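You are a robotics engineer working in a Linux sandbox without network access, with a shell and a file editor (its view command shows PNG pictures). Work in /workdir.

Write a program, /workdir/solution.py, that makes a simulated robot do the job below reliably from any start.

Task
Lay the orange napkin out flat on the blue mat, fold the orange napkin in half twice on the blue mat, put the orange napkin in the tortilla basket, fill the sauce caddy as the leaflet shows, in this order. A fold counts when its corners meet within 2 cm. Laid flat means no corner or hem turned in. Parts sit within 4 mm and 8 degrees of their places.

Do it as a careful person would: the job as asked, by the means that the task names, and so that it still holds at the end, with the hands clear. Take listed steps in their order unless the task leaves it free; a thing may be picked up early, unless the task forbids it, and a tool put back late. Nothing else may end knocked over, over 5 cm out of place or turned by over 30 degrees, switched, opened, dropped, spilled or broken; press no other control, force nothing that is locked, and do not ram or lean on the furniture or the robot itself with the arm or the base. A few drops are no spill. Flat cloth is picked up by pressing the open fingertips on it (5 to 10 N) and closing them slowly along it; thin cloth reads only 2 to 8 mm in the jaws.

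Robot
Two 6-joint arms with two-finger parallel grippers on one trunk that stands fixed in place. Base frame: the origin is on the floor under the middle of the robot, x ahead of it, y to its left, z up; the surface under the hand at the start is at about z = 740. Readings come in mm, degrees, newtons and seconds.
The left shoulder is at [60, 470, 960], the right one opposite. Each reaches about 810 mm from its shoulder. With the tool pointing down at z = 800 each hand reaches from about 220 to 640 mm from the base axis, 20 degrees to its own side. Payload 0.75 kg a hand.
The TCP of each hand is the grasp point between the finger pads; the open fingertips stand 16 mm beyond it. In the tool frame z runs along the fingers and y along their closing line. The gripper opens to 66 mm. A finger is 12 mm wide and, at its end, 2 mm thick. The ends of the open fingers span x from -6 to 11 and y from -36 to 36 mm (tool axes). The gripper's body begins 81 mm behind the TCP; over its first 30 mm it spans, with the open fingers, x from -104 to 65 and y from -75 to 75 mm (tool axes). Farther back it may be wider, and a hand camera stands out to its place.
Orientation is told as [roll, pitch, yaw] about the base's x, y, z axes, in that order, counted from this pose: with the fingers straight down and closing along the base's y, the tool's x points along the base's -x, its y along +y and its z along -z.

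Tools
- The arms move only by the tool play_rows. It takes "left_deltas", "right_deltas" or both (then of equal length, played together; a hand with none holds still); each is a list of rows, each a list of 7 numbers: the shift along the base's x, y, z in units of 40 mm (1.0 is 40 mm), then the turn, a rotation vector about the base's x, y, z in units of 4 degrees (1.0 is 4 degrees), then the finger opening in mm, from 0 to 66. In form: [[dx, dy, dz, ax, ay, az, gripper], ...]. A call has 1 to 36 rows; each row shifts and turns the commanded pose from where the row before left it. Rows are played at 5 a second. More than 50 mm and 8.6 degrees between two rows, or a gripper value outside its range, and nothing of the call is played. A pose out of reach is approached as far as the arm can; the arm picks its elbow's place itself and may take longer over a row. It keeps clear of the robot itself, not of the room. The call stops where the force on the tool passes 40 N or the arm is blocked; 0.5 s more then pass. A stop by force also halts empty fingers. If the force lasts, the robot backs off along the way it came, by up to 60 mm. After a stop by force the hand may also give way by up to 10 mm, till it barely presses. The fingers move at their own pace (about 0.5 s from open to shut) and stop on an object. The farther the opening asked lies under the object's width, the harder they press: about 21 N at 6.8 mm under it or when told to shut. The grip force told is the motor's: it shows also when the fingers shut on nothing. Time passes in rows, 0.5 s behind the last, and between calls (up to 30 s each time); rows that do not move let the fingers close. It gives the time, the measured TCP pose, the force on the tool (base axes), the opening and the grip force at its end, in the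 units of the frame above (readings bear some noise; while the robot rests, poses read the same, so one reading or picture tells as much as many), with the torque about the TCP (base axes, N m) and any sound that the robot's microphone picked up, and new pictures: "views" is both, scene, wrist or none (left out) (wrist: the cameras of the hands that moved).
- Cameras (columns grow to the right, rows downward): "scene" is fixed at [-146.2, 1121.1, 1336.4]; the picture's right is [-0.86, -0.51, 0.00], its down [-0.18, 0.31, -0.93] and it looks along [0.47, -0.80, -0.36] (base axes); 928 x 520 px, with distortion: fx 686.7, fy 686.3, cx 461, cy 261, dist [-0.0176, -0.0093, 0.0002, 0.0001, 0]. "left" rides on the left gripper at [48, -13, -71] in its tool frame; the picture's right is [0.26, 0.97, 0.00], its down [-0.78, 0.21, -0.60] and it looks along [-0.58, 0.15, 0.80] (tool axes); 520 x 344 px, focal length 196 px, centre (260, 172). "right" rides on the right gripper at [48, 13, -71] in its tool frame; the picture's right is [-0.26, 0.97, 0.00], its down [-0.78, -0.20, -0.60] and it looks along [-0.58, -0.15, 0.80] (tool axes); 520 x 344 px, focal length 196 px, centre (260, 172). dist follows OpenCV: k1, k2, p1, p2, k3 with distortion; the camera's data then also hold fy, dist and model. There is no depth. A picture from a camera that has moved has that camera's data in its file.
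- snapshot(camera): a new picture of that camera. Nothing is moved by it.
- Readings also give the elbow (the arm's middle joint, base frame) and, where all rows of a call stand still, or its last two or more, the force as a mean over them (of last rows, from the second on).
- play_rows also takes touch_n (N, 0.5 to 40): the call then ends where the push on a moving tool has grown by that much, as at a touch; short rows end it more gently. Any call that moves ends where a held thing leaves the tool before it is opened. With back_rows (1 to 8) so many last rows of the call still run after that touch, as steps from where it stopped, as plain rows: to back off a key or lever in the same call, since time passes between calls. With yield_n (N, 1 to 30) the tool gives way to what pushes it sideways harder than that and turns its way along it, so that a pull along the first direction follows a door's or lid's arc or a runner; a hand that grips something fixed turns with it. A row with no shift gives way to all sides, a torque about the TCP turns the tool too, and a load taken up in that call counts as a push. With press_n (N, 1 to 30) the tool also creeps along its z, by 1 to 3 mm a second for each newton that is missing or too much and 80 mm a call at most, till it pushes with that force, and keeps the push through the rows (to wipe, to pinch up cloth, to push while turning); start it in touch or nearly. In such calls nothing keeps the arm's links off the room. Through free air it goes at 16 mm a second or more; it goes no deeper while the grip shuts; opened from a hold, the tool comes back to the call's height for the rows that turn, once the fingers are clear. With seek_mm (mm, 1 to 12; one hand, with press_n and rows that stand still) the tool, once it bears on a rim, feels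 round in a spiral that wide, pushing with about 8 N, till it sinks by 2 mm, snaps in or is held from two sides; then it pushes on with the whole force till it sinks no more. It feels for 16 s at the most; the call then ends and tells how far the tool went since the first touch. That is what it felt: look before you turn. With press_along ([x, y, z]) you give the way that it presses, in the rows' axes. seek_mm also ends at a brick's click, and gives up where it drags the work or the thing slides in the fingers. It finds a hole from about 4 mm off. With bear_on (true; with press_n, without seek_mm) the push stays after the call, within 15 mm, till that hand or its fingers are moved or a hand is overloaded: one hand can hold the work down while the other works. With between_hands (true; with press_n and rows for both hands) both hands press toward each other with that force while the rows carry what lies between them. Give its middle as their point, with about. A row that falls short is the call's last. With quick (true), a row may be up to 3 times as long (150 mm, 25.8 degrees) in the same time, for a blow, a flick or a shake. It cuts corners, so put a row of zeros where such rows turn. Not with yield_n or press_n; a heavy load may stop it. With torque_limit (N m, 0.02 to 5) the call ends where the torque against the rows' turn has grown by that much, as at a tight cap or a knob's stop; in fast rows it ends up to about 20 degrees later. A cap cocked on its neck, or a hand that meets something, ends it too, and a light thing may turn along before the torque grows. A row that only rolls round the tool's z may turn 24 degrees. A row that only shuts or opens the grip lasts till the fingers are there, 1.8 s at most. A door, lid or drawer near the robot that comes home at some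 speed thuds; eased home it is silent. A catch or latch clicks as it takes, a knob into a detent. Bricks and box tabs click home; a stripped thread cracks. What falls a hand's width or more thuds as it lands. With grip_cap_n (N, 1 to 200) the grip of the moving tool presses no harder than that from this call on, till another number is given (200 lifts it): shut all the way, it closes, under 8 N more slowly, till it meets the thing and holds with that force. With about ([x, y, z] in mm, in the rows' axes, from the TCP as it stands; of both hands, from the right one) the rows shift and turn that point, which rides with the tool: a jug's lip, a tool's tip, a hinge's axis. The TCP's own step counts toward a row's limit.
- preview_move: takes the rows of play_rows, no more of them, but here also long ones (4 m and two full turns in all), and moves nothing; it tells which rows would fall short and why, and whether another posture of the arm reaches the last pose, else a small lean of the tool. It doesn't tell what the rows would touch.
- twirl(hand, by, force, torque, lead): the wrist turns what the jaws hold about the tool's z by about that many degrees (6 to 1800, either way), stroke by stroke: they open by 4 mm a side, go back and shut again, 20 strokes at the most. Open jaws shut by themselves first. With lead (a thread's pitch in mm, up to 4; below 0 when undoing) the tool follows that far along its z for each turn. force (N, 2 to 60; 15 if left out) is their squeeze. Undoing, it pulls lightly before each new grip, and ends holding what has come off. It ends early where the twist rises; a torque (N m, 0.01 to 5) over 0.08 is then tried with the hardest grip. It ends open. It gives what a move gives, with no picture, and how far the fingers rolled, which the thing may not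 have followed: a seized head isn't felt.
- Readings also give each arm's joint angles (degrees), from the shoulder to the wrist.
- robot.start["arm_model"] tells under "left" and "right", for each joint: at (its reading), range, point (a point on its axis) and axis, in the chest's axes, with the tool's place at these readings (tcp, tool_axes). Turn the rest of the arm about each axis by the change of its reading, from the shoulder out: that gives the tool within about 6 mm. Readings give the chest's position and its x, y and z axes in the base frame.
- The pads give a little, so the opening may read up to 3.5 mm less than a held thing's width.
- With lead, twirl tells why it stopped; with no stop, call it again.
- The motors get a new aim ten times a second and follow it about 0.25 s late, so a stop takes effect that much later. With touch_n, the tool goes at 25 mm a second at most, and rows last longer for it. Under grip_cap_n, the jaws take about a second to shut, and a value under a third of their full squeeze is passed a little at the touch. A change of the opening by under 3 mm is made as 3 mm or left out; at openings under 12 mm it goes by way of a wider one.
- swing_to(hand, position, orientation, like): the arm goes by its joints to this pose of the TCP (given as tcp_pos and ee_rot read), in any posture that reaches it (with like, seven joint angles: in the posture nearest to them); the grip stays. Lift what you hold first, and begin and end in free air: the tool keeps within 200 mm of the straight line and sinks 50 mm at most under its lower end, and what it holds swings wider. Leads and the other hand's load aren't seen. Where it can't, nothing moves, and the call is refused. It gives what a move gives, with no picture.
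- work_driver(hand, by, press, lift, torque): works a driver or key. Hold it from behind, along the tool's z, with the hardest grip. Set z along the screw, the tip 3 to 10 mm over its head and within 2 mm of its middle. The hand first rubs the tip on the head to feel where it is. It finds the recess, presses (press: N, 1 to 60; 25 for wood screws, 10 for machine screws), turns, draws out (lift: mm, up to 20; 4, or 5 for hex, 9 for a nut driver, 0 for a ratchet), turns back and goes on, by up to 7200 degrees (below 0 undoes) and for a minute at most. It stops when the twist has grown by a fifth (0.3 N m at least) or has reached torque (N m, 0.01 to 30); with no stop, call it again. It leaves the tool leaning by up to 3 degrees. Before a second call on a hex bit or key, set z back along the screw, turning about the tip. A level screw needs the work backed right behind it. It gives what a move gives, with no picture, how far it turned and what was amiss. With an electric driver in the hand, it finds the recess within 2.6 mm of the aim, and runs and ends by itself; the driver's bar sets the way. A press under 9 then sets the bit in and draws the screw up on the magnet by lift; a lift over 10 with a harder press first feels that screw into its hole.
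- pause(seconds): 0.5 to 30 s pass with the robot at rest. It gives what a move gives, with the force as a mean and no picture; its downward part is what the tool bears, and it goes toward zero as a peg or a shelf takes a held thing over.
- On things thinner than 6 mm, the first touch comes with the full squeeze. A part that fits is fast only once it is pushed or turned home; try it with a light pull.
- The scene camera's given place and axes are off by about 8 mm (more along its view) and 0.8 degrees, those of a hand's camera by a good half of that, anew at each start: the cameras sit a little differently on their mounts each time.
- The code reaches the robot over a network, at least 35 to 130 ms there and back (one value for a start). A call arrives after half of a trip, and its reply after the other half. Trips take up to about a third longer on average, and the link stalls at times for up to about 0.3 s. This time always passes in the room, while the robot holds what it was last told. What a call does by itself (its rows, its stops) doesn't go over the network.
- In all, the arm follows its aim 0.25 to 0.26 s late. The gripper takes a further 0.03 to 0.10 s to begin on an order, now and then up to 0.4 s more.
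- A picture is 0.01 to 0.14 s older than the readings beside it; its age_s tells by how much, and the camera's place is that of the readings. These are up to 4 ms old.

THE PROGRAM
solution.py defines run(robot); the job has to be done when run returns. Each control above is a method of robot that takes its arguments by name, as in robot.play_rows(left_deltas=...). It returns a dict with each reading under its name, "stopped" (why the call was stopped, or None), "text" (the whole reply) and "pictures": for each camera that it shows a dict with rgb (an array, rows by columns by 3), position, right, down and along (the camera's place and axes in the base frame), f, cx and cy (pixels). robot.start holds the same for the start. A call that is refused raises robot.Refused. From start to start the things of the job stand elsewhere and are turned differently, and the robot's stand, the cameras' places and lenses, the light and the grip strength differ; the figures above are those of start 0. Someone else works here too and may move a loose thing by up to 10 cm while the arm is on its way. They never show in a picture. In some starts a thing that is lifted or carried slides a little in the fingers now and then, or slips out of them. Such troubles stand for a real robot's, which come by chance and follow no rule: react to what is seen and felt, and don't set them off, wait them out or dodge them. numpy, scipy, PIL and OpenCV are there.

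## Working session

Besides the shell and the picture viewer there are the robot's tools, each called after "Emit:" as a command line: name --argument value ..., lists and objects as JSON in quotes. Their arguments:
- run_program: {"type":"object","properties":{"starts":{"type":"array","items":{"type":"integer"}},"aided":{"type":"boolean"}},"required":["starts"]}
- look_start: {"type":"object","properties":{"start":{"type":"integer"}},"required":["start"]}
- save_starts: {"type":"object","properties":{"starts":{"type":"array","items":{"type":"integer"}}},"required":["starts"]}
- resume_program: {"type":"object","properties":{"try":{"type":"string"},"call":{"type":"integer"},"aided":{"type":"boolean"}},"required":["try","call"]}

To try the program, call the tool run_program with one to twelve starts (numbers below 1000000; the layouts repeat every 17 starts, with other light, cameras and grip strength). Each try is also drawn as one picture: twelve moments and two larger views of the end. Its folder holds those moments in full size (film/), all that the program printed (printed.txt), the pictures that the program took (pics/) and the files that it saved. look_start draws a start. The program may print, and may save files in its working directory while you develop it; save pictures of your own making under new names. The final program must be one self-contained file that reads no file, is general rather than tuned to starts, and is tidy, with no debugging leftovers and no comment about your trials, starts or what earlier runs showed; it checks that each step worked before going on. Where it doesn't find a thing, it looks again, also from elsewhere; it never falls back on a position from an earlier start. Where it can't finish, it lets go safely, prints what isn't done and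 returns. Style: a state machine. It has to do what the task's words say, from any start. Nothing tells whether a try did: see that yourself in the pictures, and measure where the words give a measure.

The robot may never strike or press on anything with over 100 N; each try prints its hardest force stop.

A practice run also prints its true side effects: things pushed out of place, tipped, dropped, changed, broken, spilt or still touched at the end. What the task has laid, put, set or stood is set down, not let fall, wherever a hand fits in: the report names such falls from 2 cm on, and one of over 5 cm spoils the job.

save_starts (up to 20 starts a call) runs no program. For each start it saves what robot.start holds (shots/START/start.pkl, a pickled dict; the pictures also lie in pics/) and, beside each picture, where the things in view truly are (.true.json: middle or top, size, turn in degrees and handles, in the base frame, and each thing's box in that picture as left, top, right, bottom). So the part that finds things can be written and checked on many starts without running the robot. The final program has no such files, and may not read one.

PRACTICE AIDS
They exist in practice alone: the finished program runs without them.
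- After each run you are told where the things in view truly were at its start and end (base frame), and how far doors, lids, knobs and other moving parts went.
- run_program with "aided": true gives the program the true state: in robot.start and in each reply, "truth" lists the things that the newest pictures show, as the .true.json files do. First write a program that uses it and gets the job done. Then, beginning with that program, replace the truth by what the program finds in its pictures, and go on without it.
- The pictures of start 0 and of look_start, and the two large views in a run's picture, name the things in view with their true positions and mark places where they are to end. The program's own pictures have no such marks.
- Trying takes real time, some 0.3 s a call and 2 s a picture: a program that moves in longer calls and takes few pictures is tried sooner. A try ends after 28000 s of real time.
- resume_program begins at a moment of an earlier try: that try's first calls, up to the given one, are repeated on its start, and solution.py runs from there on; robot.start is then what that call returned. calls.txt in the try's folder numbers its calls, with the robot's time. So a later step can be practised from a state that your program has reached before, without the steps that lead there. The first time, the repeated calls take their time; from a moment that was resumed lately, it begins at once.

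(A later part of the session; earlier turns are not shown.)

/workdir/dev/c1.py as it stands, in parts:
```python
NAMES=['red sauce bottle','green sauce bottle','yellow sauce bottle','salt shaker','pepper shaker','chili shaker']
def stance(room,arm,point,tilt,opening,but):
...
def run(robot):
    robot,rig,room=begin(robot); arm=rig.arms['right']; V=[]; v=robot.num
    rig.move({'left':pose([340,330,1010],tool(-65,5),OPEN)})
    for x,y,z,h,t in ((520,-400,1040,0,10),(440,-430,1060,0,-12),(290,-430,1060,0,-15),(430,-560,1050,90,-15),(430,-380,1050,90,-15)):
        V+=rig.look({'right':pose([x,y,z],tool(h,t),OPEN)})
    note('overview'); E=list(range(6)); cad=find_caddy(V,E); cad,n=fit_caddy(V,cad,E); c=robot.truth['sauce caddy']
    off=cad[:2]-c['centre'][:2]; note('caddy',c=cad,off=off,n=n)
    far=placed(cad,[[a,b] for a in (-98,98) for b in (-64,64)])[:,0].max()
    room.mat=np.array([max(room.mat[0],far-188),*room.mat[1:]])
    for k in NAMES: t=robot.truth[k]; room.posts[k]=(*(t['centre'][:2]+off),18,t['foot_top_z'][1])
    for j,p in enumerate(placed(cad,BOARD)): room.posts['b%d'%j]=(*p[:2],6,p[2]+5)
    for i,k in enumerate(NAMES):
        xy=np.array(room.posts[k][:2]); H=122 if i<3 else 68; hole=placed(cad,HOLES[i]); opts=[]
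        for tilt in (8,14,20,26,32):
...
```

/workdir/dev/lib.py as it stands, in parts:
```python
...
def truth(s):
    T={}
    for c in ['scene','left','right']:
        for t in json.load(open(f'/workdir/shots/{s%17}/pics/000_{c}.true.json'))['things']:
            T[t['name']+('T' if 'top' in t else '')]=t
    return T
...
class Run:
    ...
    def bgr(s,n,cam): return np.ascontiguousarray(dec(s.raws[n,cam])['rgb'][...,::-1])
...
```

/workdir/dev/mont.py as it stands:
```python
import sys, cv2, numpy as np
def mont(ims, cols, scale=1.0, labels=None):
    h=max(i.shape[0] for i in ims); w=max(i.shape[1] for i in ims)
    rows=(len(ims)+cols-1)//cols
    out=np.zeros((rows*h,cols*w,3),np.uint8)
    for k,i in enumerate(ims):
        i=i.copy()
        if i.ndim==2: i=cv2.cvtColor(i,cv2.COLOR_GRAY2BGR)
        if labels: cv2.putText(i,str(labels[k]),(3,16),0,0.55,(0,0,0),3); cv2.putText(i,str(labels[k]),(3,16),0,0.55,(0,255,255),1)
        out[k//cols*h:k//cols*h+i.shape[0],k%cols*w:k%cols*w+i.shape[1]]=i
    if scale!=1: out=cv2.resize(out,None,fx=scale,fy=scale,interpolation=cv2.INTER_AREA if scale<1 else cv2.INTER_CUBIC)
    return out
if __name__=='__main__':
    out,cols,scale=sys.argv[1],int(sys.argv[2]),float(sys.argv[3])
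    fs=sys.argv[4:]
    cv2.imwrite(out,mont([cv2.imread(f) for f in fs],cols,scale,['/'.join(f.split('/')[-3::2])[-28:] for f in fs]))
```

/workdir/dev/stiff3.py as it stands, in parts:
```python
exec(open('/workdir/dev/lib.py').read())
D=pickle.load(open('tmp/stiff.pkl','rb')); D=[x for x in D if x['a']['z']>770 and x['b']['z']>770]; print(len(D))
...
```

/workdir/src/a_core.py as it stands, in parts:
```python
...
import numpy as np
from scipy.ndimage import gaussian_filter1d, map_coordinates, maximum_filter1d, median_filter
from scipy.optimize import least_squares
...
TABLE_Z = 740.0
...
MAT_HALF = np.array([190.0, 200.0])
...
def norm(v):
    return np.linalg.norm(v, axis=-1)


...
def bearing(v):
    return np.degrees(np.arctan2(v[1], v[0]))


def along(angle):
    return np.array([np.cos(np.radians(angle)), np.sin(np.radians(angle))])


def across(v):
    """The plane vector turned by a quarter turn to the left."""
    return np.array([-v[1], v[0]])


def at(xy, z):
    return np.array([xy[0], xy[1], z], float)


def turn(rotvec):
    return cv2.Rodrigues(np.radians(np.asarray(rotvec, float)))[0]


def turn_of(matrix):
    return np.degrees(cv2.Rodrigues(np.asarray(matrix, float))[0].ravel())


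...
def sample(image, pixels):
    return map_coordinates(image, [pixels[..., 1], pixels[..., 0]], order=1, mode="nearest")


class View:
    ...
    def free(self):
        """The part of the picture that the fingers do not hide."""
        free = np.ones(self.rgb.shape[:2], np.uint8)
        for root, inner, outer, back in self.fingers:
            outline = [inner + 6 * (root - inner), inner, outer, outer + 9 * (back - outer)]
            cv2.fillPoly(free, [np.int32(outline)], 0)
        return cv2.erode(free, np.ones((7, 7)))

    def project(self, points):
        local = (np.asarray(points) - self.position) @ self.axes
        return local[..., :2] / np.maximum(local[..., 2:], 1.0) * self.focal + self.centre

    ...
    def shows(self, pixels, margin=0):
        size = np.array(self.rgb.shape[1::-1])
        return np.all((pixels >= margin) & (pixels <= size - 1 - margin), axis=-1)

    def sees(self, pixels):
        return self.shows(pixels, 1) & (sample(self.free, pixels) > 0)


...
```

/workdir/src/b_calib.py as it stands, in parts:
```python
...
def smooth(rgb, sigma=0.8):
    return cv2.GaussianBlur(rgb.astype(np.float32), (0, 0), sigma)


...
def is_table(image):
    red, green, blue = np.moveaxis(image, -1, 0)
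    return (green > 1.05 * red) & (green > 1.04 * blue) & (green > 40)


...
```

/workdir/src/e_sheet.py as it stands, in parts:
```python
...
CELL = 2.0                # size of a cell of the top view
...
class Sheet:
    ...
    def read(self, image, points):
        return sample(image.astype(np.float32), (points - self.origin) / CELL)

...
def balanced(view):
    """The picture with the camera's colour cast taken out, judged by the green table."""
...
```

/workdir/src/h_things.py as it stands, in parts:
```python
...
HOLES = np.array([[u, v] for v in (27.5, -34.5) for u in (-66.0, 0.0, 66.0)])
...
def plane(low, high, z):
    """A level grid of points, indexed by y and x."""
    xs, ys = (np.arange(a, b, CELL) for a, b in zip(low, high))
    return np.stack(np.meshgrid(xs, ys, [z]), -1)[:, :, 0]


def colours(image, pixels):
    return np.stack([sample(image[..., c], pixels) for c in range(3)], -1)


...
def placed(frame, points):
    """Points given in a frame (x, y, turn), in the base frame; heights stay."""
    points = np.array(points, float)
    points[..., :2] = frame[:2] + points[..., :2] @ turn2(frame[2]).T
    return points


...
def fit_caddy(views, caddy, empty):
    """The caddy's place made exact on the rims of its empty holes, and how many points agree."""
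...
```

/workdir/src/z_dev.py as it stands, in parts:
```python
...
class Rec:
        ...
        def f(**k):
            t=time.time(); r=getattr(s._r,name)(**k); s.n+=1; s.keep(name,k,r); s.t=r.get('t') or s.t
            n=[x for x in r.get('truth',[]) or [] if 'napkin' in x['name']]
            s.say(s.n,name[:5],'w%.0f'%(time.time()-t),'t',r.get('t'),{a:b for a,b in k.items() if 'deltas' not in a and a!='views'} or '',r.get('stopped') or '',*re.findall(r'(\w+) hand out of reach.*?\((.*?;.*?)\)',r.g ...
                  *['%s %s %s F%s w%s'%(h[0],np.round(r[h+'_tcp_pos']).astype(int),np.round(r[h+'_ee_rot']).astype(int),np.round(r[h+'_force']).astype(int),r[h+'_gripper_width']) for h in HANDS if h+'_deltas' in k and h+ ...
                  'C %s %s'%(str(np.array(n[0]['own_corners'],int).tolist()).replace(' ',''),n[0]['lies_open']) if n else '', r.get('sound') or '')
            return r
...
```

View /workdir/tmp/a.png

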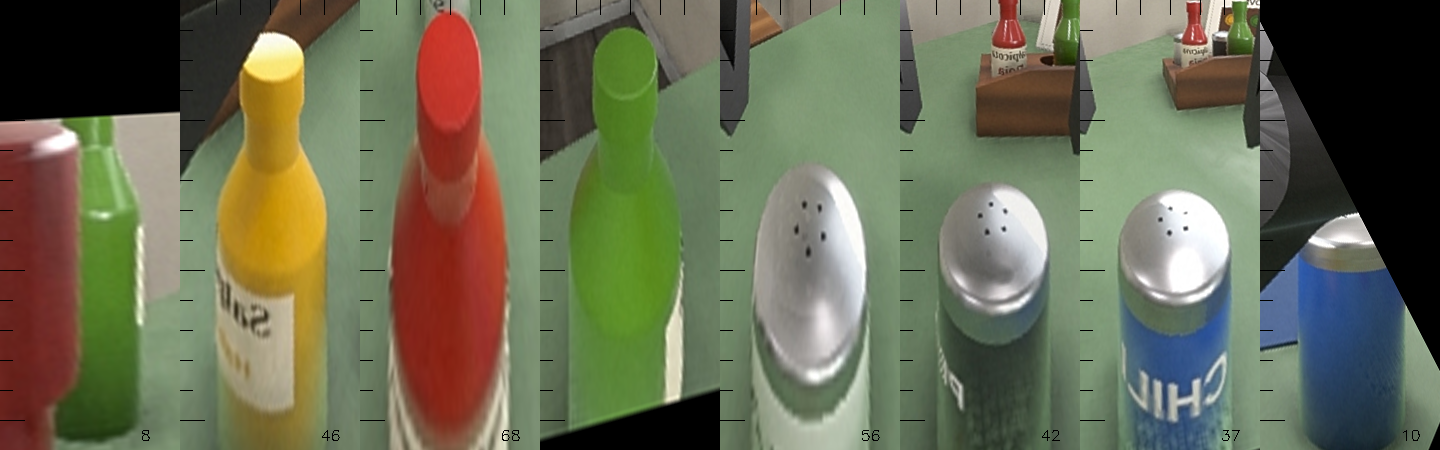

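```bash
cd /workdir && cat >> src/h_things.py <<'E'


# ---------------------------------------------------------------- finding bottles and shakers

# Profiles as (radius, height) from the foot up.
BOTTLE = np.array([[17, 0], [18, 1.5], [18, 68], [8.5, 92], [8.5, 106], [10.5, 108], [10.5, 122]])
SHAKER = np.array([[17, 0], [18, 1.5], [18, 61], [15, 65], [8, 67.5]])
# In the leaflet's order: profile, colour of the top and colour of the body.
CRUETS = {"red bottle": (BOTTLE, "red", "red"), "green bottle": (BOTTLE, "green", "green"),
          "yellow bottle": (BOTTLE, "yellow", "yellow"), "salt shaker": (SHAKER, "metal", "white"),
          "pepper shaker": (SHAKER, "metal", "dark"), "chili shaker": (SHAKER, "metal", "blue")}


def paints(view):
    """Which pixels have each of the colours of the bottles and shakers."""
    image = balanced(view)
    table = is_table(image) & (view.free > 0)
    level = np.median(image[table, 1]) if table.sum() > 500 else 150.0
    red, green, blue = np.moveaxis(cv2.GaussianBlur(image, (0, 0), 0.6) + 1, -1, 0)
    grey = np.minimum(red, blue) / np.maximum(np.maximum(red, blue), green)
    return {"red": (red > 1.9 * green) & (red > 1.9 * blue),
            "green": (blue < 0.58 * green) & (red < 0.84 * green),
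            "yellow": (blue < 0.62 * green) & (red > 0.88 * green) & (red < 1.5 * green),
            "blue": (blue > 1.15 * green) & (blue > 1.4 * red),
            "metal": ((grey > 0.86) | (view.rgb.min(2) > 235)) & (green > 0.45 * level),
            "white": (grey > 0.8) & (green > 0.88 * level),
            "dark": (green < 0.62 * level) & (grey > 0.6)}


def likeness(views, name, places):
    """How well the colours of top and body agree with that thing standing at each place."""
    profile, top_colour, body_colour = CRUETS[name]
    bottle = profile is BOTTLE
    sums = np.zeros((2, 2) + places.shape[:-1])
    for view, paint in views:
        toward = view.position[:2] - places
        distance = norm(toward)
        toward /= distance[..., None]
        beside = toward[..., ::-1] * [-1, 1]
        slant = np.clip(distance / (view.position[2] - 800) - 0.15, 0.01, 0.6)
        top = [(*(7 if bottle else 13) * along(angle), 122 if bottle else 65) for angle in range(0, 360, 45)]
        body = [(reach * np.cos(angle), reach * np.sin(angle), height) for angle in (-0.8, 0, 0.8)
                for reach, height in (((16, 73), (12, 84)) if bottle else ((18, 34), (18, 47)))]
        for part, (points, colour, weight) in enumerate(((top, top_colour, 1), (body, body_colour, slant))):
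            for forward, sideways, height in points:
                flat = places + forward * toward + sideways * beside
                pixels = view.project(np.concatenate([flat, flat[..., :1] * 0 + TABLE_Z + height], -1))
                seen = view.sees(pixels) * weight / len(points)
                sums[part] += seen * sample(paint[colour], pixels), seen
    shares = sums[:, 0] / (sums[:, 1] + np.reshape([0.1, 0.03], (2,) + (1,) * (places.ndim - 1)))
    return shares[0] * shares[1]


def edge_score(view, profile, frames):
    """How well the picture's edges follow a thing's outline, for each (axes, foot) near the first."""
    heights = np.unique(np.r_[profile[:, 1], np.arange(0, profile[-1, 1], 4)])
    radii = np.interp(heights, profile[:, 1], profile[:, 0])
    circle = along(np.arange(0, 360, 7.5)).T
    surface = np.dstack([radii[:, None, None] * circle, np.repeat(heights[:, None], len(circle), 1)])
    axes, feet = frames
    rings = view.project(feet[0] + surface @ axes[0].T)
    shape = np.zeros(2 * np.array(view.rgb.shape[:2]), np.uint8)
    for lower, upper in zip(rings, rings[1:]):
        hull = cv2.convexHull(np.int32(np.clip(np.vstack([lower, upper]), -999, 1999) * 16))
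        cv2.fillConvexPoly(shape, hull, 1, shift=3)
    contours = cv2.findContours(shape, cv2.RETR_EXTERNAL, cv2.CHAIN_APPROX_NONE)[0]
    if not contours:
        return np.zeros(len(feet))
    outline = gaussian_filter1d(max(contours, key=len)[:, 0] / 2, 2, axis=0, mode="wrap")
    normals = across((np.roll(outline, -3, 0) - np.roll(outline, 3, 0)).T).T
    keep = np.flatnonzero(view.sees(outline) & view.shows(outline, 4))
    keep = keep[::len(keep) // 120 + 1]
    if len(keep) < 15:
        return np.zeros(len(feet))
    outline, normals = outline[keep], normals[keep] / (norm(normals[keep])[:, None] + 1e-9)
    points = surface.reshape(-1, 3)[norm(rings.reshape(-1, 1, 2) - outline).argmin(0)]
    pixels = view.project(feet[:, None] + points @ axes.transpose(0, 2, 1))
    pixels += outline - pixels[0]
    image = smooth(view.rgb, 0.7)
    outer, inner = colours(image, pixels + normals), colours(image, pixels - normals)
    contrast = norm(outer - inner) / (norm(outer + inner) / 2 + 60)
    return (contrast / (contrast + 0.15)).mean(1)


def fit_outline(views, profile, frames_for, start, spans):
    """Search ever more finely for the numbers whose frames fit the outline best; gives the score too."""
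    best, spans = np.array(start, float), np.array(spans, float)
    steps = np.array(sorted(itertools.product(np.linspace(-1, 1, 11), repeat=len(best)), key=norm))
    for scale in (1, 0.4, 0.12):
        tries = best + scale * spans * steps
        scores = np.mean([edge_score(view, profile, frames_for(tries)) for view in views], 0)
        best = tries[scores.argmax()]
    return best, scores.max()


def standing(places):
    return np.tile(np.eye(3), (len(places), 1, 1)), np.c_[places, np.full(len(places), TABLE_Z)]


def find_cruets(views, names, low=(225, -650), high=(680, -235)):
    """Where each of these things stands on the table; those not found are left out."""
    painted = [(view, {k: m.astype(np.float32) for k, m in paints(view).items()}) for view in views]
    places = plane(low, high, 0)[::2, ::2, :2]
    scores = {name: likeness(painted, name, places) for name in names}
    found = {}
    while scores:
        name = max(scores, key=lambda key: scores[key].max())
        score = gaussian_filter(scores.pop(name), 0.8)
        if score.max() > 0.2:
            place = places[np.unravel_index(score.argmax(), score.shape)]
            found[name] = fit_outline(views, CRUETS[name][0], standing, place, [7, 7])[0]
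            for other in scores.values():
                other[norm(places - found[name]) < 30] = 0
    return found
E
sed -i 's/from scipy.ndimage import gaussian_filter1d,/from scipy.ndimage import gaussian_filter, gaussian_filter1d,/' src/a_core.py
cat > /tmp/t.py <<'E'
exec(open('dev/lib.py').read())
import time
TN=dict(zip(CRUETS,['red sauce bottle','green sauce bottle','yellow sauce bottle','salt shaker','pepper shaker','chili shaker']))
for s in (0,1,2,4,6,7,9,11):
    R=Run(f'024_start{s}'); n=R.at('overview')[0]; V=[R.view(k,'right') for k in range(n-8,n+1,2)]; T=truth(s); off=[k for n,k in R.marks if k['name']=='caddy'][0]['off']
    t=time.time(); F=find_cruets(V,list(CRUETS)); t=time.time()-t
    P=[(v,{k:m.astype(np.float32) for k,m in paints(v).items()}) for v in V]
    G=plane((225,-650),(680,-235),0)[::2,::2,:2]; o=[]
    for k in CRUETS:
        c=np.array(T[TN[k]]['centre'][:2])+off; L=gaussian_filter(likeness(P,k,G),.8); near=norm(G-c)<30
        o.append('%s %.2f/%.2f'%(np.round(F[k]-c).astype(int) if k in F else None,L[near].max(),L[~near].max()))
    print(s,'%.1f'%t,*o)
    o=[]
    for (n,k),name in zip([m for m in R.marks if m[1]['name']=='pre'],CRUETS):
        v=R.view(n,'right'); c=k['_xy']; f=find_cruets([v],[name],c-30,c+30).get(name); v2=R.view(n+3,'right')
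        if f is None: o.append('none'); continue
        g,sc=fit_outline([v2],CRUETS[name][0],standing,f,[5,5]); o.append('%s %s s%.2f/%.2f'%(f-c,g-c,edge_score(v,CRUETS[name][0],standing(f[None]))[0],sc))
    print('   ',*o)
E
python3 /tmp/t.py
```

```text
0 1.1 [ 1 -2] 0.50/0.03 [ 0 -1] 0.54/0.07 [ 1 -2] 0.76/0.04 [217 -26] 0.36/0.89 [ 297 -290] 0.07/0.36 [-1 -1] 0.28/0.09
    [ 1.6 -1.2] [ 2.5 -0.5] s0.48/0.49 [ 0.6 -1.7] [ 2.  -1.9] s0.46/0.51
1 1.1 [-1  1] 0.44/0.01 [-2  0] 0.65/0.02 [-1  3] 0.73/0.02 [360 296] 0.52/0.66 [0 2] 0.38/0.17 [0 2] 0.25/0.03
    [-0.8  2. ] [0.1 2. ] s0.54/0.55 [-2.   0.4] [-2.2  0.9] s0.52/0.53 [-0.  3.] [-0.3  2.9] s0.48/0.56 [-1.7  1. ] [-1.1  1. ] s0.44/0.46
2 1.1 [1 0] 0.69/0.01 [1 1] 0.73/0.02 [1 0] 0.77/0.05 [0 2] 0.75/0.48 [1 0] 0.33/0.28 None 0.16/0.01
    [0.8 1.4] [0.6 2.2] s0.51/0.53
4 1.1 [-3 -4] 0.51/0.01 [ -8 -10] 0.67/0.01 [ 0 -3] 0.78/0.11 [-2 -1] 0.56/0.31 [ 1 -4] 0.24/0.14 None 0.13/0.00
    [-2.4 -4.6] [-2.2 -4.2] s0.56/0.46
6 1.1 [0 0] 0.59/0.00 [1 2] 0.37/0.02 [0 2] 0.77/0.09 [1 1] 0.55/0.34 [-200  -21] 0.26/0.78 None 0.00/0.01
    [-0.4  0.8] [1.5 0.2] s0.50/0.56 [ 1.6 -0. ] [2.8 0.2] s0.48/0.49
7 1.1 [-2  0] 0.63/0.02 [-3 -1] 0.80/0.28 [-1  0] 0.76/0.03 [-2  1] 0.67/0.24 [-185   76] 0.08/0.76 [-2  2] 0.36/0.04
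    [-1.   0.6] [-0.9  0.6] s0.54/0.54 [-2.  0.] [-1.2 -0.3] s0.51/0.54 [-1.4  1.2] [-0.9  1.1] s0.60/0.45 [-0.4  1. ] [-0.6  0.6] s0.48/0.42 [0.4 1.2] [1.3 0.6] s0.42/0.41 [0.6 1. ] [-0.1  1.7] s0.44/0.43
9 1.0 [0 0] 0.55/0.01 [0 0] 0.62/0.15 [-1  0] 0.37/0.03 [418 -33] 0.64/0.94 [ 310 -180] 0.35/0.38 None 0.16/0.03
    [ 1. -0.] [0.8 0.2] s0.55/0.51
11 1.1 [0 1] 0.54/0.01 [1 1] 0.73/0.32 [0 2] 0.81/0.16 [0 2] 0.44/0.29 [1 1] 0.37/0.15 None 0.16/0.00
    [-0.8  1. ] [-0.4  1.1] s0.53/0.57
```

```bash
cd /workdir && cat > /tmp/t2.py <<'E'
exec(open('dev/lib.py').read())
rows=[]
for s,names in ((6,('pepper shaker','chili shaker')),(7,('pepper shaker','salt shaker')),(0,('pepper shaker','salt shaker')),(4,('chili shaker','pepper shaker'))):
    R=Run(f'024_start{s}'); n=R.at('overview')[0]; V=[R.view(k,'right') for k in range(n-8,n+1,2)]; T=truth(s); off=[k for n,k in R.marks if k['name']=='caddy'][0]['off']
    r=[];q=[]
    for k in names:
        for v in V:
            p=v.project(at(T[k]['centre'][:2]+off,785)); P=paints(v); m=np.zeros(v.rgb.shape,np.uint8)
            for c,col in (('dark',(0,0,160)),('white',(0,200,200)),('blue',(255,0,0)),('metal',(255,255,255))): m[P[c]]=col
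            for im,l in ((np.ascontiguousarray(v.rgb[...,::-1]),r),(m,q)): l.append(cv2.resize(cv2.getRectSubPix(im,(44,36),tuple(map(float,p)))*int(v.shows(p)),None,fx=3,fy=3,interpolation=cv2.INTER_NEAREST))
    rows+=[np.hstack(r),np.hstack(q)]
cv2.imwrite('tmp/a.png',np.vstack(rows))
E
python3 /tmp/t2.py
```

```text
(no output)
```

View /workdir/tmp/a.png

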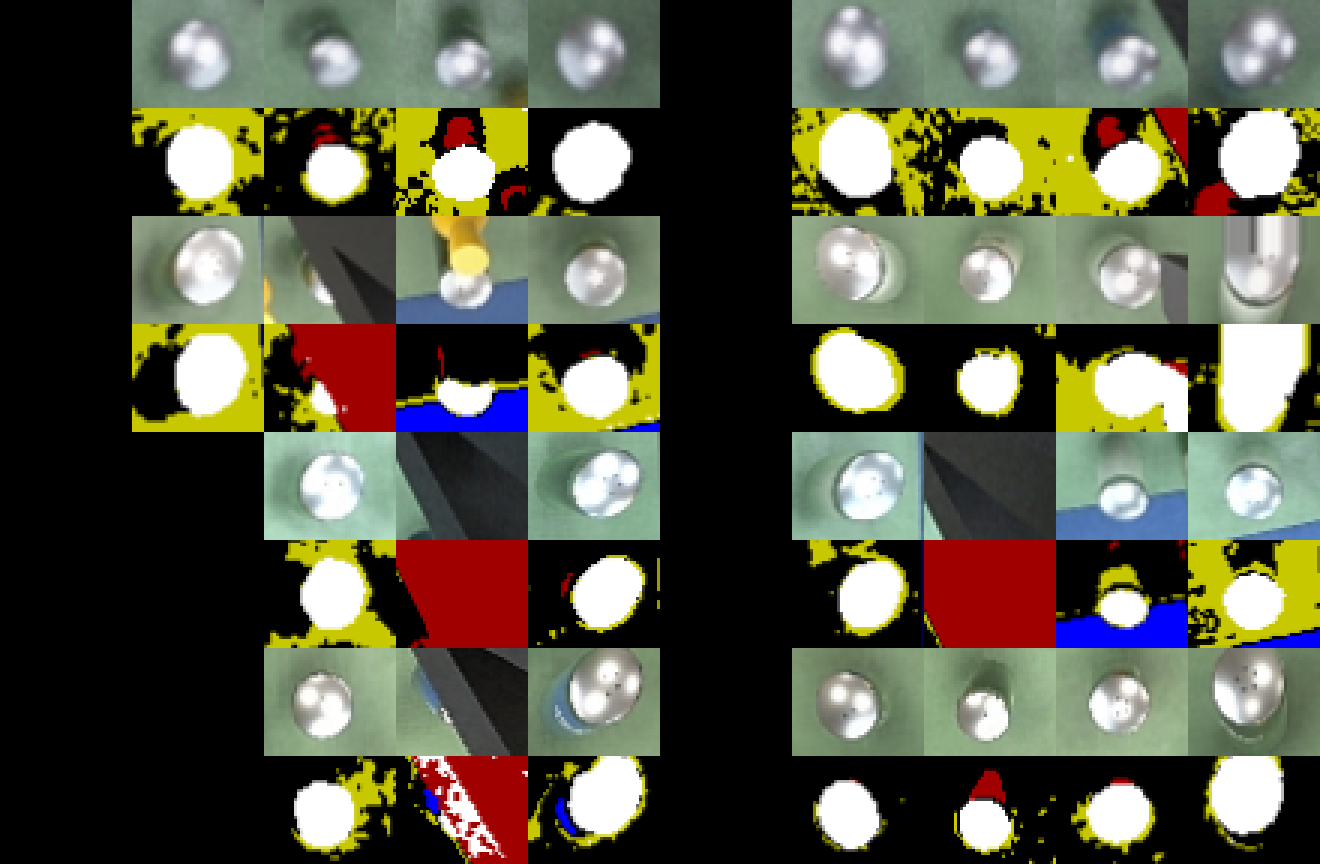

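```bash
cd /workdir && python3 - <<'E'
s=open('src/h_things.py').read()
a=s.index("# In the leaflet's order: profile"); b=s.index("def edge_score"); c=s.index("def find_cruets")
s=s[:a]+'''# In the leaflet's order, each with the colour of its top.
CRUETS = {"red bottle": "red", "green bottle": "green", "yellow bottle": "yellow",
          "salt shaker": "metal", "pepper shaker": "metal", "chili shaker": "metal"}


def profile_of(colour):
    return SHAKER if colour == "metal" else BOTTLE


def relative_colours(view):
    """The picture's colours, with the table's green as 1."""
    image = cv2.GaussianBlur(balanced(view), (0, 0), 0.6) + 1
    table = is_table(image) & (view.free > 0)
    return image / (np.median(image[table, 1]) if table.sum() > 500 else 150.0)


def painted(view, colour):
    """Which pixels have that colour."""
    red, green, blue = np.moveaxis(relative_colours(view), -1, 0)
    grey = np.minimum(red, blue) / np.maximum(np.maximum(red, blue), green)
    return {"red": (red > 1.9 * green) & (red > 1.9 * blue),
            "green": (blue < 0.58 * green) & (red < 0.84 * green),
            "yellow": (blue < 0.62 * green) & (red > 0.88 * green) & (red < 1.5 * green),
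            "metal": ((grey > 0.86) | (view.rgb.min(2) > 235)) & (green > 0.6)}[colour].astype(np.float32)


def likeness(views, colour, places):
    """How much each place looks like a bottle of that colour, or like a metal top standing free."""
    circles = ((13, 65), (29, 60)) if colour == "metal" else ((7, 122), (14, 76))
    sums = np.zeros((2, 2) + places.shape[:-1])
    for view in views:
        paint = painted(view, colour)
        for part, (radius, height) in enumerate(circles):
            for angle in range(0, 360, 40):
                flat = places + radius * along(angle)
                pixels = view.project(np.dstack([flat, np.full(flat.shape[:2], TABLE_Z + height)]))
                seen = view.sees(pixels)
                sums[part] += seen * sample(paint, pixels), seen
    top, below = sums[:, 0] / (sums[:, 1] + 1)
    return gaussian_filter(top * (1 - below if colour == "metal" else below), 0.8)


def shaker_looks(view, place):
    """How much a shaker, seen at a slant, is like the salt, the pepper and the chili."""
    toward = bearing(view.position[:2] - place)
    points = [at(place + 18 * along(toward + angle), TABLE_Z + height)
              for angle in range(-45, 46, 15) for height in range(24, 50, 4)]
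    red, green, blue = np.median(colours(relative_colours(view), view.project(points)), 0)
    return np.array([min(red, 1.2) - 0.65, 0.65 - max(red, blue), np.log(blue / red) - 0.35])


'''+s[b:c]+'''def find_standing(views, colour, count, low, high, taken=()):
    """Places in that window, other than the taken ones, where things with such a top stand."""
    places = plane(low, high, 0)[::2, ::2, :2]
    score, found = likeness(views, colour, places), []
    for place in taken:
        score[norm(places - place) < 26] = 0
    while len(found) < count + 2 and score.max() > 0.3:
        place = places[np.unravel_index(score.argmax(), score.shape)]
        place, fit = fit_outline(views, profile_of(colour), standing, place, [7, 7])
        found.append((fit * score.max(), place))
        score[norm(places - place) < 34] = 0
    return [place for merit, place in sorted(found, key=lambda entry: -entry[0])[:count] if merit > 0.12]


def fit_held(view, profile, axes, foot, closing):
    """The axes and foot of a thing in the fingers, which may have slid or tipped; and the fit's score."""
    forward = np.cross(closing, axes[:, 2])

    def tipped(tries):
        frames = np.array([turn(pitch * closing) @ axes for pitch in tries[:, 2]])
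        return frames, foot + tries[:, :1] * forward + tries[:, 1:2] * axes[:, 2]

    def shifted(tries):
        return np.tile(axes, (len(tries), 1, 1)), foot + tries @ [forward, closing]

    (axes,), (foot,) = tipped(fit_outline([view], profile, tipped, [0, 0, 0], [5, 10, 5])[0][None])
    shift, score = fit_outline([view], profile, shifted, [0, 0], [1, 1.5])
    return axes, shifted(shift[None])[1][0], score
'''
s=s.replace('''        scores = np.mean([edge_score(view, profile, frames_for(tries)) for view in views], 0)
''','''        scores = [edge_score(view, profile, frames_for(tries)) for view in views]
        scores = np.sum(scores, 0) / max(np.count_nonzero(np.max(scores, 1)), 1)
''')
open('src/h_things.py','w').write(s)
E
cat > /tmp/t.py <<'E'
exec(open('dev/lib.py').read())
import time
TN=dict(zip(CRUETS,['red sauce bottle','green sauce bottle','yellow sauce bottle','salt shaker','pepper shaker','chili shaker']))
for s in (0,1,2,4,6,7,9,11):
    R=Run(f'024_start{s}'); n=R.at('overview')[0]; V=[R.view(k,'right') for k in range(n-8,n+1,2)]; T=truth(s); off=[k for n,k in R.marks if k['name']=='caddy'][0]['off']
    G=plane((225,-650),(680,-235),0)[::2,::2,:2]; o=[]; t=time.time()
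    for col,cnt in (('red',1),('green',1),('yellow',1),('metal',3)):
        C=np.array([T[TN[k]]['centre'][:2] for k in CRUETS if CRUETS[k]==col])+off; F=find_standing(V,col,cnt,(225,-650),(680,-235)); L=likeness(V,col,G); D=norm(G[:,:,None]-C)
        o.append('%s %s/%.2f'%([int(norm(C-f).min()) for f in F],[round(float(L[D[...,j]<20].max()),2) for j in range(cnt)],L[D.min(2)>34].max()))
    print(s,*o)
    if s in(2,11): continue
    o=[]
    for i,((n,k),name) in enumerate(zip([m for m in R.marks if m[1]['name']=='pre'],CRUETS)):
        v=R.view(n,'right'); c=k['_xy']; f=find_standing([v],CRUETS[name],1,c-30,c+30)
        if not f: o.append('none'); continue
        if i>2: o.append(str(shaker_looks(v,f[0]).round(2).tolist()))
        if len(R.at('low'))<=i: continue
        prof=profile_of(CRUETS[name]); g=fit_outline([R.view(R.at('at')[i],'right')],prof,standing,f[0],[5,5])[0]
        A,tip=R.poses[R.at('shut')[i]]['right']; ft=A.T@(at(g,740)-tip); It=A.T; ft-=ft[1]*np.array([0,1,0])
        for m in ('high','low'):
            n2=R.at(m)[i]; A2,tip2=R.poses[n2]['right']; v2=R.view(n2,'right')
            ax,foot,sc=fit_held(v2,prof,A2@It,tip2+A2@ft,A2[:,1]); hd=turn([0,0,-bearing(-A2[:,0])])
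            o.append('%s d%s p%.0f s%.2f'%(m[0],hd@(foot-tip2-A2@ft),norm(turn_of(ax@(A2@It).T)),sc))
        cad=[k for n,k in R.marks if k['name']=='caddy'][0]['c']; c2,nn=fit_caddy([v2],cad,list(range(i,6))); lo=[k for n,k in R.marks if k['name']=='low'][i]; h=placed(c2,HOLES[i])
        o.append('| fit%s kin%s z%.0f\n   '%(foot[:2]-h-lo['true'],(tip2+A2@ft)[:2]-h-lo['true'],foot[2]-lo['z']))
    print('   ',*o)
E
python3 /tmp/t.py
```

```text
0 [1] [0.42]/0.00 [1] [0.55]/0.09 [1] [0.77]/0.06 [1, 1, 0] [0.85, 0.82, 0.8]/0.55
    h d[-0.9 -0.2 -1.3] p2 s0.53 l d[-4.8  0.4 -0.8] p4 s0.55 | fit[-3.8  0. ] kin[ 1.  -0.3] z1
    h d[ 0.7 -0.1 -0.8] p0 s0.66 l d[-0.2 -0.2 -1.1] p0 s0.67 | fit[ 1.2 -0.1] kin[1.3 0.2] z-1
   
1 [1] [0.35]/0.01 [2] [0.67]/0.05 [2] [0.76]/0.03 [2, 1, 1] [0.83, 0.85, 0.82]/0.57
    h d[-1.2  0.3 -0.2] p0 s0.64 l d[-0.9  0.3 -0. ] p0 s0.66 | fit[-0.8  0.2] kin[-0.4  1. ] z1
    h d[-0.4  0.2  0.8] p2 s0.59 l d[-1.5  0.3  2.2] p5 s0.55 | fit[ 0.3 -0.2] kin[0.1 1.3] z2
    h d[ 0.8  0.3 -0.3] p1 s0.60 l d[ 1.2  0.3 -0. ] p1 s0.65 | fit[1.6 0.7] kin[ 2.6 -0.1] z1
    [0.20000000298023224, -0.20000000298023224, -0.4099999964237213] h d[-2.  -0.1  1.8] p0 s0.59 l d[-1.9 -0.   0.2] p1 s0.51 | fit[0.3 4.7] kin[1.1 6.4] z1
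   
2 [0] [0.58]/0.03 [1] [0.7]/0.01 [1] [0.79]/0.02 [0, 2, 14] [0.8, 0.85, 0.86]/0.59
4 [4] [0.54]/0.03 [5] [0.69]/0.01 [2] [0.74]/0.07 [2, 4, 4] [0.86, 0.87, 0.8]/0.47
    h d[-1.1  0.7 -2. ] p1 s0.56 l d[ 0.1  0.4 -6.9] p1 s0.45 | fit[-0.5  0.6] kin[-0.6  0.2] z-4
   
6 [0] [0.39]/0.01 [1] [0.32]/0.02 [1] [0.71]/0.03 [0, 1, 1] [0.87, 0.91, 0.91]/0.49
    h d[-0.  -0.2 -1.8] p0 s0.58 l d[-0.1 -0.3 -1.5] p1 s0.55 | fit[-1.   0.3] kin[-1.   0.6] z3
    h d[-1.  -0.3  1. ] p0 s0.66 l d[-0.5 -0.4  1. ] p1 s0.67 | fit[-1.  -0.3] kin[-0.5  0.1] z3
   
7 [2] [0.6]/0.00 [2] [0.75]/0.17 [1] [0.77]/0.02 [2, 1, 4] [0.91, 0.82, 0.86]/0.48
    h d[-0.6  0.4 -0. ] p1 s0.62 l d[-0.6  0.5 -0.5] p1 s0.65 | fit[-2.2 -1.4] kin[-2.  -2.1] z1
    h d[-0.9  0.4  0.2] p2 s0.55 l d[-1.1  0.5  0.3] p2 s0.56 | fit[-2.9  1.3] kin[-2.7  0. ] z1
    h d[-1.   0.2  0.8] p1 s0.60 l d[-1.4  0.3  1.2] p2 s0.63 | fit[-2.5  0.5] kin[-1.9 -0.8] z2
    [0.2800000011920929, -0.2800000011920929, -0.4000000059604645] h d[-1.3 -0.3  2.3] p1 s0.67 l d[-1.4 -0.1  1.2] p0 s0.62 | fit[-0.   0.6] kin[-0.4  2. ] z2
    [-0.23999999463558197, 0.23999999463558197, -0.38999998569488525] h d[-1.9 -0.3  2.6] p3 s0.52 l d[-2.5 -0.3  0.3] p3 s0.51 | fit[-0.5 -0.2] kin[-0.7  2.3] z1
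    [-0.1599999964237213, -0.14000000059604645, 0.11999999731779099] h d[-0.1 -0.2  0.5] p1 s0.53 l d[-0.2 -0.3  0.6] p0 s0.51 | fit[-1.1 -1.6] kin[-1.3 -1.4] z1
   
9 [0] [0.48]/0.00 [0] [0.59]/0.11 [0] [0.43]/0.12 [0, 2, 0] [0.71, 0.83, 0.89]/0.56
   
11 [0] [0.43]/0.00 [0] [0.71]/0.14 [1] [0.79]/0.07 [1, 1, 0] [0.75, 0.85, 0.82]/0.58
```

```bash
cd /workdir && cat > /tmp/t3.py <<'E'
exec(open('dev/lib.py').read())
D={0:[],1:[]}
for s in (0,1,4,6,7,9):
    R=Run(f'024_start{s}')
    for i,((n,k),name) in enumerate(zip([m for m in R.marks if m[1]['name']=='pre'],CRUETS)):
        prof=profile_of(CRUETS[name])
        for m in ('pre','at'):
            v=R.view(R.at(m)[i],'right'); g=fit_outline([v],prof,standing,k['_xy'],[7,7])[0]; D[int(i>2)].append([v,g])
S=np.array(sorted(itertools.product(np.linspace(-1.2,1.2,5),np.linspace(-1.2,1.2,5),[-1.5,0,1.5]),key=norm))
def tot(prof,L): return np.mean([edge_score(v,prof,(np.tile(np.eye(3),(len(S),1,1)),at(g,740)+S)).max() for v,g in L])
for j,prof,idx in ((0,BOTTLE.astype(float),[(2,1),(3,0),(3,1),(4,0),(4,1),(5,0),(5,1),(6,0),(1,0),(2,0),(0,0)]),(1,SHAKER.astype(float),[(2,1),(2,0),(3,0),(3,1),(1,0),(0,0)])):
    best=tot(prof,D[j]); print(best)
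    for it in range(2):
        for a,b in idx:
            for d in np.array((1,-1))*(0.4,2)[b]/(it+1):
                while True:
                    q=prof.copy(); q[a,b]+=d
                    if (np.diff(q[:,1])<=0.2).any(): break
                    t=tot(q,D[j])
                    if t<=best+5e-4: break
                    best,prof=t,q
    print(best,prof.round(1).tolist())
E
time python3 /tmp/t3.py
```

```text
0.52719474
0.54252774 [[17.0, 0.0], [18.0, 1.5], [18.0, 70.0], [8.9, 92.0], [8.9, 107.0], [10.5, 108.0], [10.3, 122.0]]
0.44579595
0.46042752 [[17.0, 0.0], [18.0, 1.5], [17.6, 63.0], [14.2, 65.0], [8.0, 67.5]]
real	0m16.952s
user	0m14.385s
sys	0m2.756s
```

```bash
cd /workdir && python3 - <<'E'
s=open('src/h_things.py').read()
s=s.replace("[18, 68], [8.5, 92], [8.5, 106], [10.5, 108], [10.5, 122]]","[18, 70], [8.9, 92], [8.9, 107], [10.4, 108], [10.4, 122]]").replace("[18, 61], [15, 65]","[17.8, 62.5], [14.2, 65]")
s=s.replace("(red > 1.9 * green) & (red > 1.9 * blue)","(red > 1.7 * green) & (red > 1.7 * blue)").replace("score.max() > 0.3:","score.max() > 0.2:").replace("merit > 0.12","merit > 0.09")
s+='''

# ---------------------------------------------------------------- finding the leaflet and the basket

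def find_leaflet(views, mat):
    """The right end of the leaflet's foot and its direction, or None."""
    grid = plane((mat[0] + MAT_HALF[0] - 25, -580), (mat[0] + 440, 200), TABLE_Z)
    votes = np.zeros((2,) + grid.shape[:2])
    for view in views:
        pixels = view.project(grid)
        colour = colours(relative_colours(view), pixels)
        paper = (colour.min(-1) > 0.86 * colour.max(-1)) & (colour[..., 1] > 0.9)
        votes += view.sees(pixels) * np.array([paper | (colour.min(-1) > 1.2), is_table(100 * colour)])
    paper = cv2.morphologyEx(np.uint8((votes[0] > 0) & (votes[1] == 0)), cv2.MORPH_OPEN, np.ones((2, 2)))
    pieces = cv2.findContours(cv2.dilate(paper, np.ones((3, 3))), cv2.RETR_EXTERNAL, cv2.CHAIN_APPROX_NONE)[0]
    pieces = [piece for piece in pieces if len(piece) > 180]
    if not pieces:
        return None
    points = grid[0, 0, :2] + CELL * np.vstack(pieces)[:, 0]
    lines = []
    for angle in np.arange(65, 116, 1.0):
        depths = points @ -across(along(angle))
        foot = points[depths < depths.min() + 7]
        lines.append((len(foot), angle, foot[(foot @ along(angle)).argmin()]))
    count, angle, end = max(lines, key=lambda line: line[0])
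    return (end, along(angle)) if count > 50 else None
'''
open('src/h_things.py','w').write(s)
E
cat > /tmp/t.py <<'E'
exec(open('dev/lib.py').read())
L={0:(753,-126,-99),1:(766,-216,-89),2:(802,-230,-90),4:(789,-250,-86),6:(852,-280,-90),11:(797,-260,-91)}
for s in (0,1,2,4,6,7,9,11):
    R=Run(f'024_start{s}'); n=R.at('overview')[0]; V=[R.view(k,'right') for k in range(n-8,n+1,2)]; o=[]
    for W in (V,V[:3],V[:1]):
        r=find_leaflet(W,R.mat)
        if r is None: o.append(None); continue
        e,d=r; o.append((e,round(bearing(d)-180))+(((np.array(L[s][:2])-e)@np.c_[-across(d),d],L[s][2]) if s in L else ()))
    print(s,*[str(x).replace('array','') for x in o])
R=Run('024_start2'); n=R.at('overview')[0]; V=[R.view(k,'right') for k in range(n-8,n+1,2)]
print(find_standing(V,'metal',3,(225,-650),(680,-235)),find_standing(V[:3],'metal',3,(225,-650),(680,-235)))
R=Run('023_start8'); ims=[R.bgr(R.at('end')[0],'left')]
for s in (0,3,12): R=Run(f'018_start{s}'); ims.append(R.bgr(R.at('heap')[0],'left'))
R=Run('018_start1'); ims+=[R.bgr(R.at('look')[0]-1,'left'),R.bgr(R.at('look')[0],'right')]
cv2.imwrite('tmp/a.png',np.vstack([np.hstack(ims[:3]),np.hstack(ims[3:])]))
E
python3 /tmp/t.py
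```

```text
0 (([ 643.5, -308. ]), -98, ([ 83.1, 195.5]), -99) (([ 643.5, -314. ]), -98, ([ 82.3, 201.4]), -99) (([ 643.5, -314. ]), -98, ([ 82.3, 201.4]), -99)
1 (([ 686.1, -432. ]), -89, ([ 83.7, 214.6]), -89) (([ 684.1, -432. ]), -89, ([ 85.7, 214.5]), -89) (([ 684.1, -434. ]), -89, ([ 85.7, 216.5]), -89)
2 (([ 711.3, -438. ]), -90, ([ 90.7, 208. ]), -90) (([ 711.3, -438. ]), -90, ([ 90.7, 208. ]), -90) (([ 711.3, -442. ]), -90, ([ 90.7, 212. ]), -90)
4 (([ 729., -452.]), -85, ([ 77.4, 196. ]), -86) (([ 731., -454.]), -84, ([ 79. , 196.8]), -86) (([ 727., -454.]), -85, ([ 79.6, 197.8]), -86)
6 (([ 758.8, -492. ]), -90, ([ 93.2, 212. ]), -90) (([ 760.8, -492. ]), -90, ([ 91.2, 212. ]), -90) (([ 760.8, -494. ]), -90, ([ 91.2, 214. ]), -90)
7 (([ 756.4, -468. ]), -91) (([ 760.4, -474. ]), -90) (([ 760.4, -478. ]), -90)
9 (([ 606.9, -412. ]), -106) (([ 606.9, -414. ]), -105) (([ 604.9, -418. ]), -105)
11 (([ 702.8, -468. ]), -91, ([ 90.6, 209.6]), -91) (([ 702.8, -468. ]), -91, ([ 90.6, 209.6]), -91) (([ 700.8, -470. ]), -91, ([ 92.5, 211.6]), -91)
[array([ 388.8, -574.7]), array([ 351.8, -279.2]), array([ 332.4, -337.6])] [array([ 389.6, -581. ]), array([ 332.2, -336.4]), array([ 350.9, -279.4])]
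```

View /workdir/tmp/a.png

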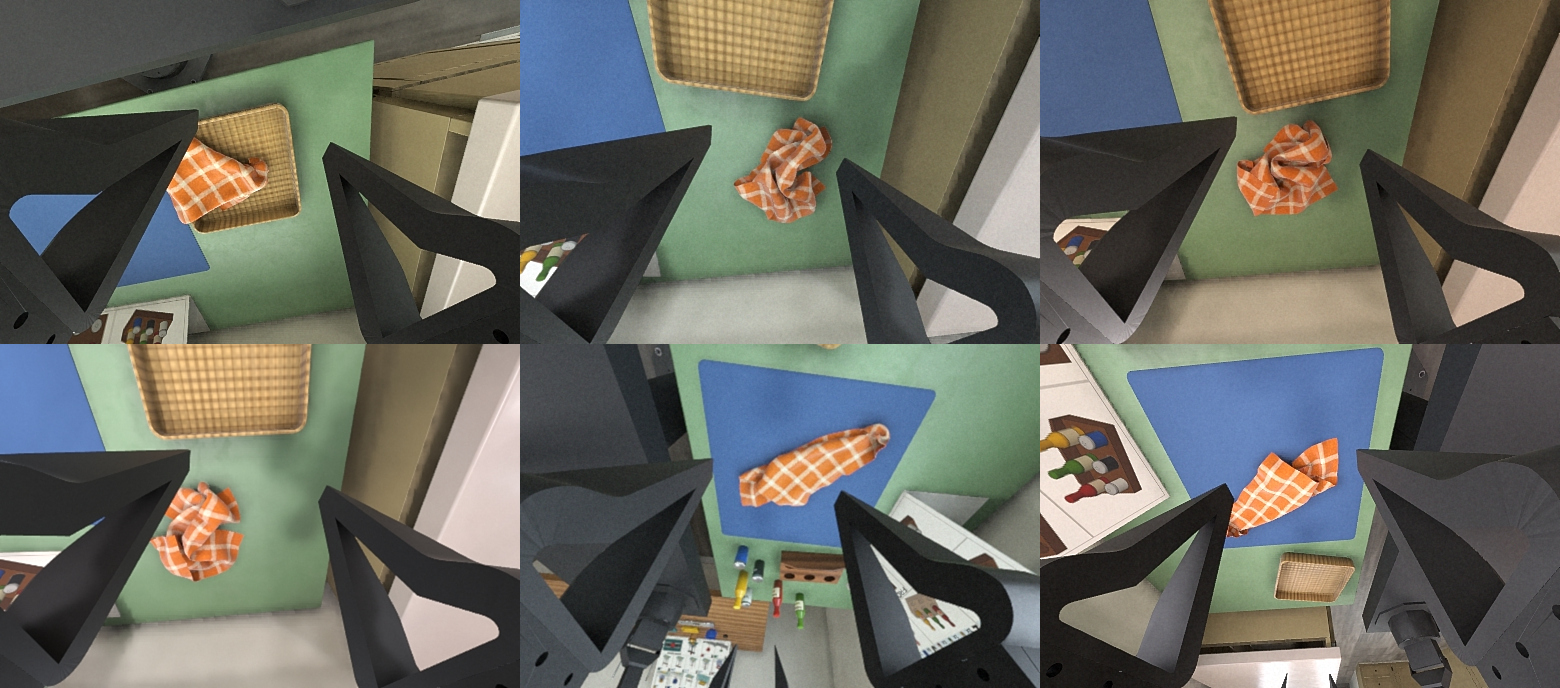

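```bash
cd /workdir && cat dev/show.py && python3 dev/show.py 018 0 1 2 3 4 5 6 7 >/dev/null 2>&1; python3 -c "
import cv2; print(cv2.imread('tmp/a.png').shape)"
```

```text
exec(open('/workdir/dev/lib.py').read())
def panels(d,res=2.3,names=('look',)):
    r=Run(d); ims=[];lab=[]; M=r.marks
    for q,(n,k) in enumerate(M):
        if k['name'] not in names: continue
        ks=[x for x in r.raws if n-1<=x[0]<=n and x[1] in HANDS]; V=[r.view(*x) for x in ks]
        sh=Sheet(V,r.mat)
        nx=M[q+1][1] if q+1<len(M) else {}
        ex=[nx[z] for z in('a','b','xy') if z in nx]
        ims.append(draw_sheet(sh,V,r.corners[n],res=res,half=225,extra=ex))
        tt=[m for _,m in M[q+1:q+3] if m['name']=='taut']
        lab.append('%d#%d %.0f '%(r.num,n,sh.area/900)+(('E' if nx.get('edge') else 'N')+'%d'%nx['way'] if 'way' in nx else '')+(' s%.0f'%tt[0]['span'] if tt else ''))
    return ims,lab
if __name__=='__main__':
    pre=sys.argv[1]; rows=[panels(f'{pre}_start{s}') for s in sys.argv[2:]]; rows=[x for x in rows if x[0]]; c=min(8,max(len(i) for i,l in rows)); I=[];Lb=[]
    for i,l in rows:
        p=(-len(i))%c; I+=i+[i[0]*0]*p; Lb+=l+['']*p
    cv2.imwrite('/workdir/tmp/a.png',mont(I,c,1,Lb))
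(1568, 1372, 3)
```

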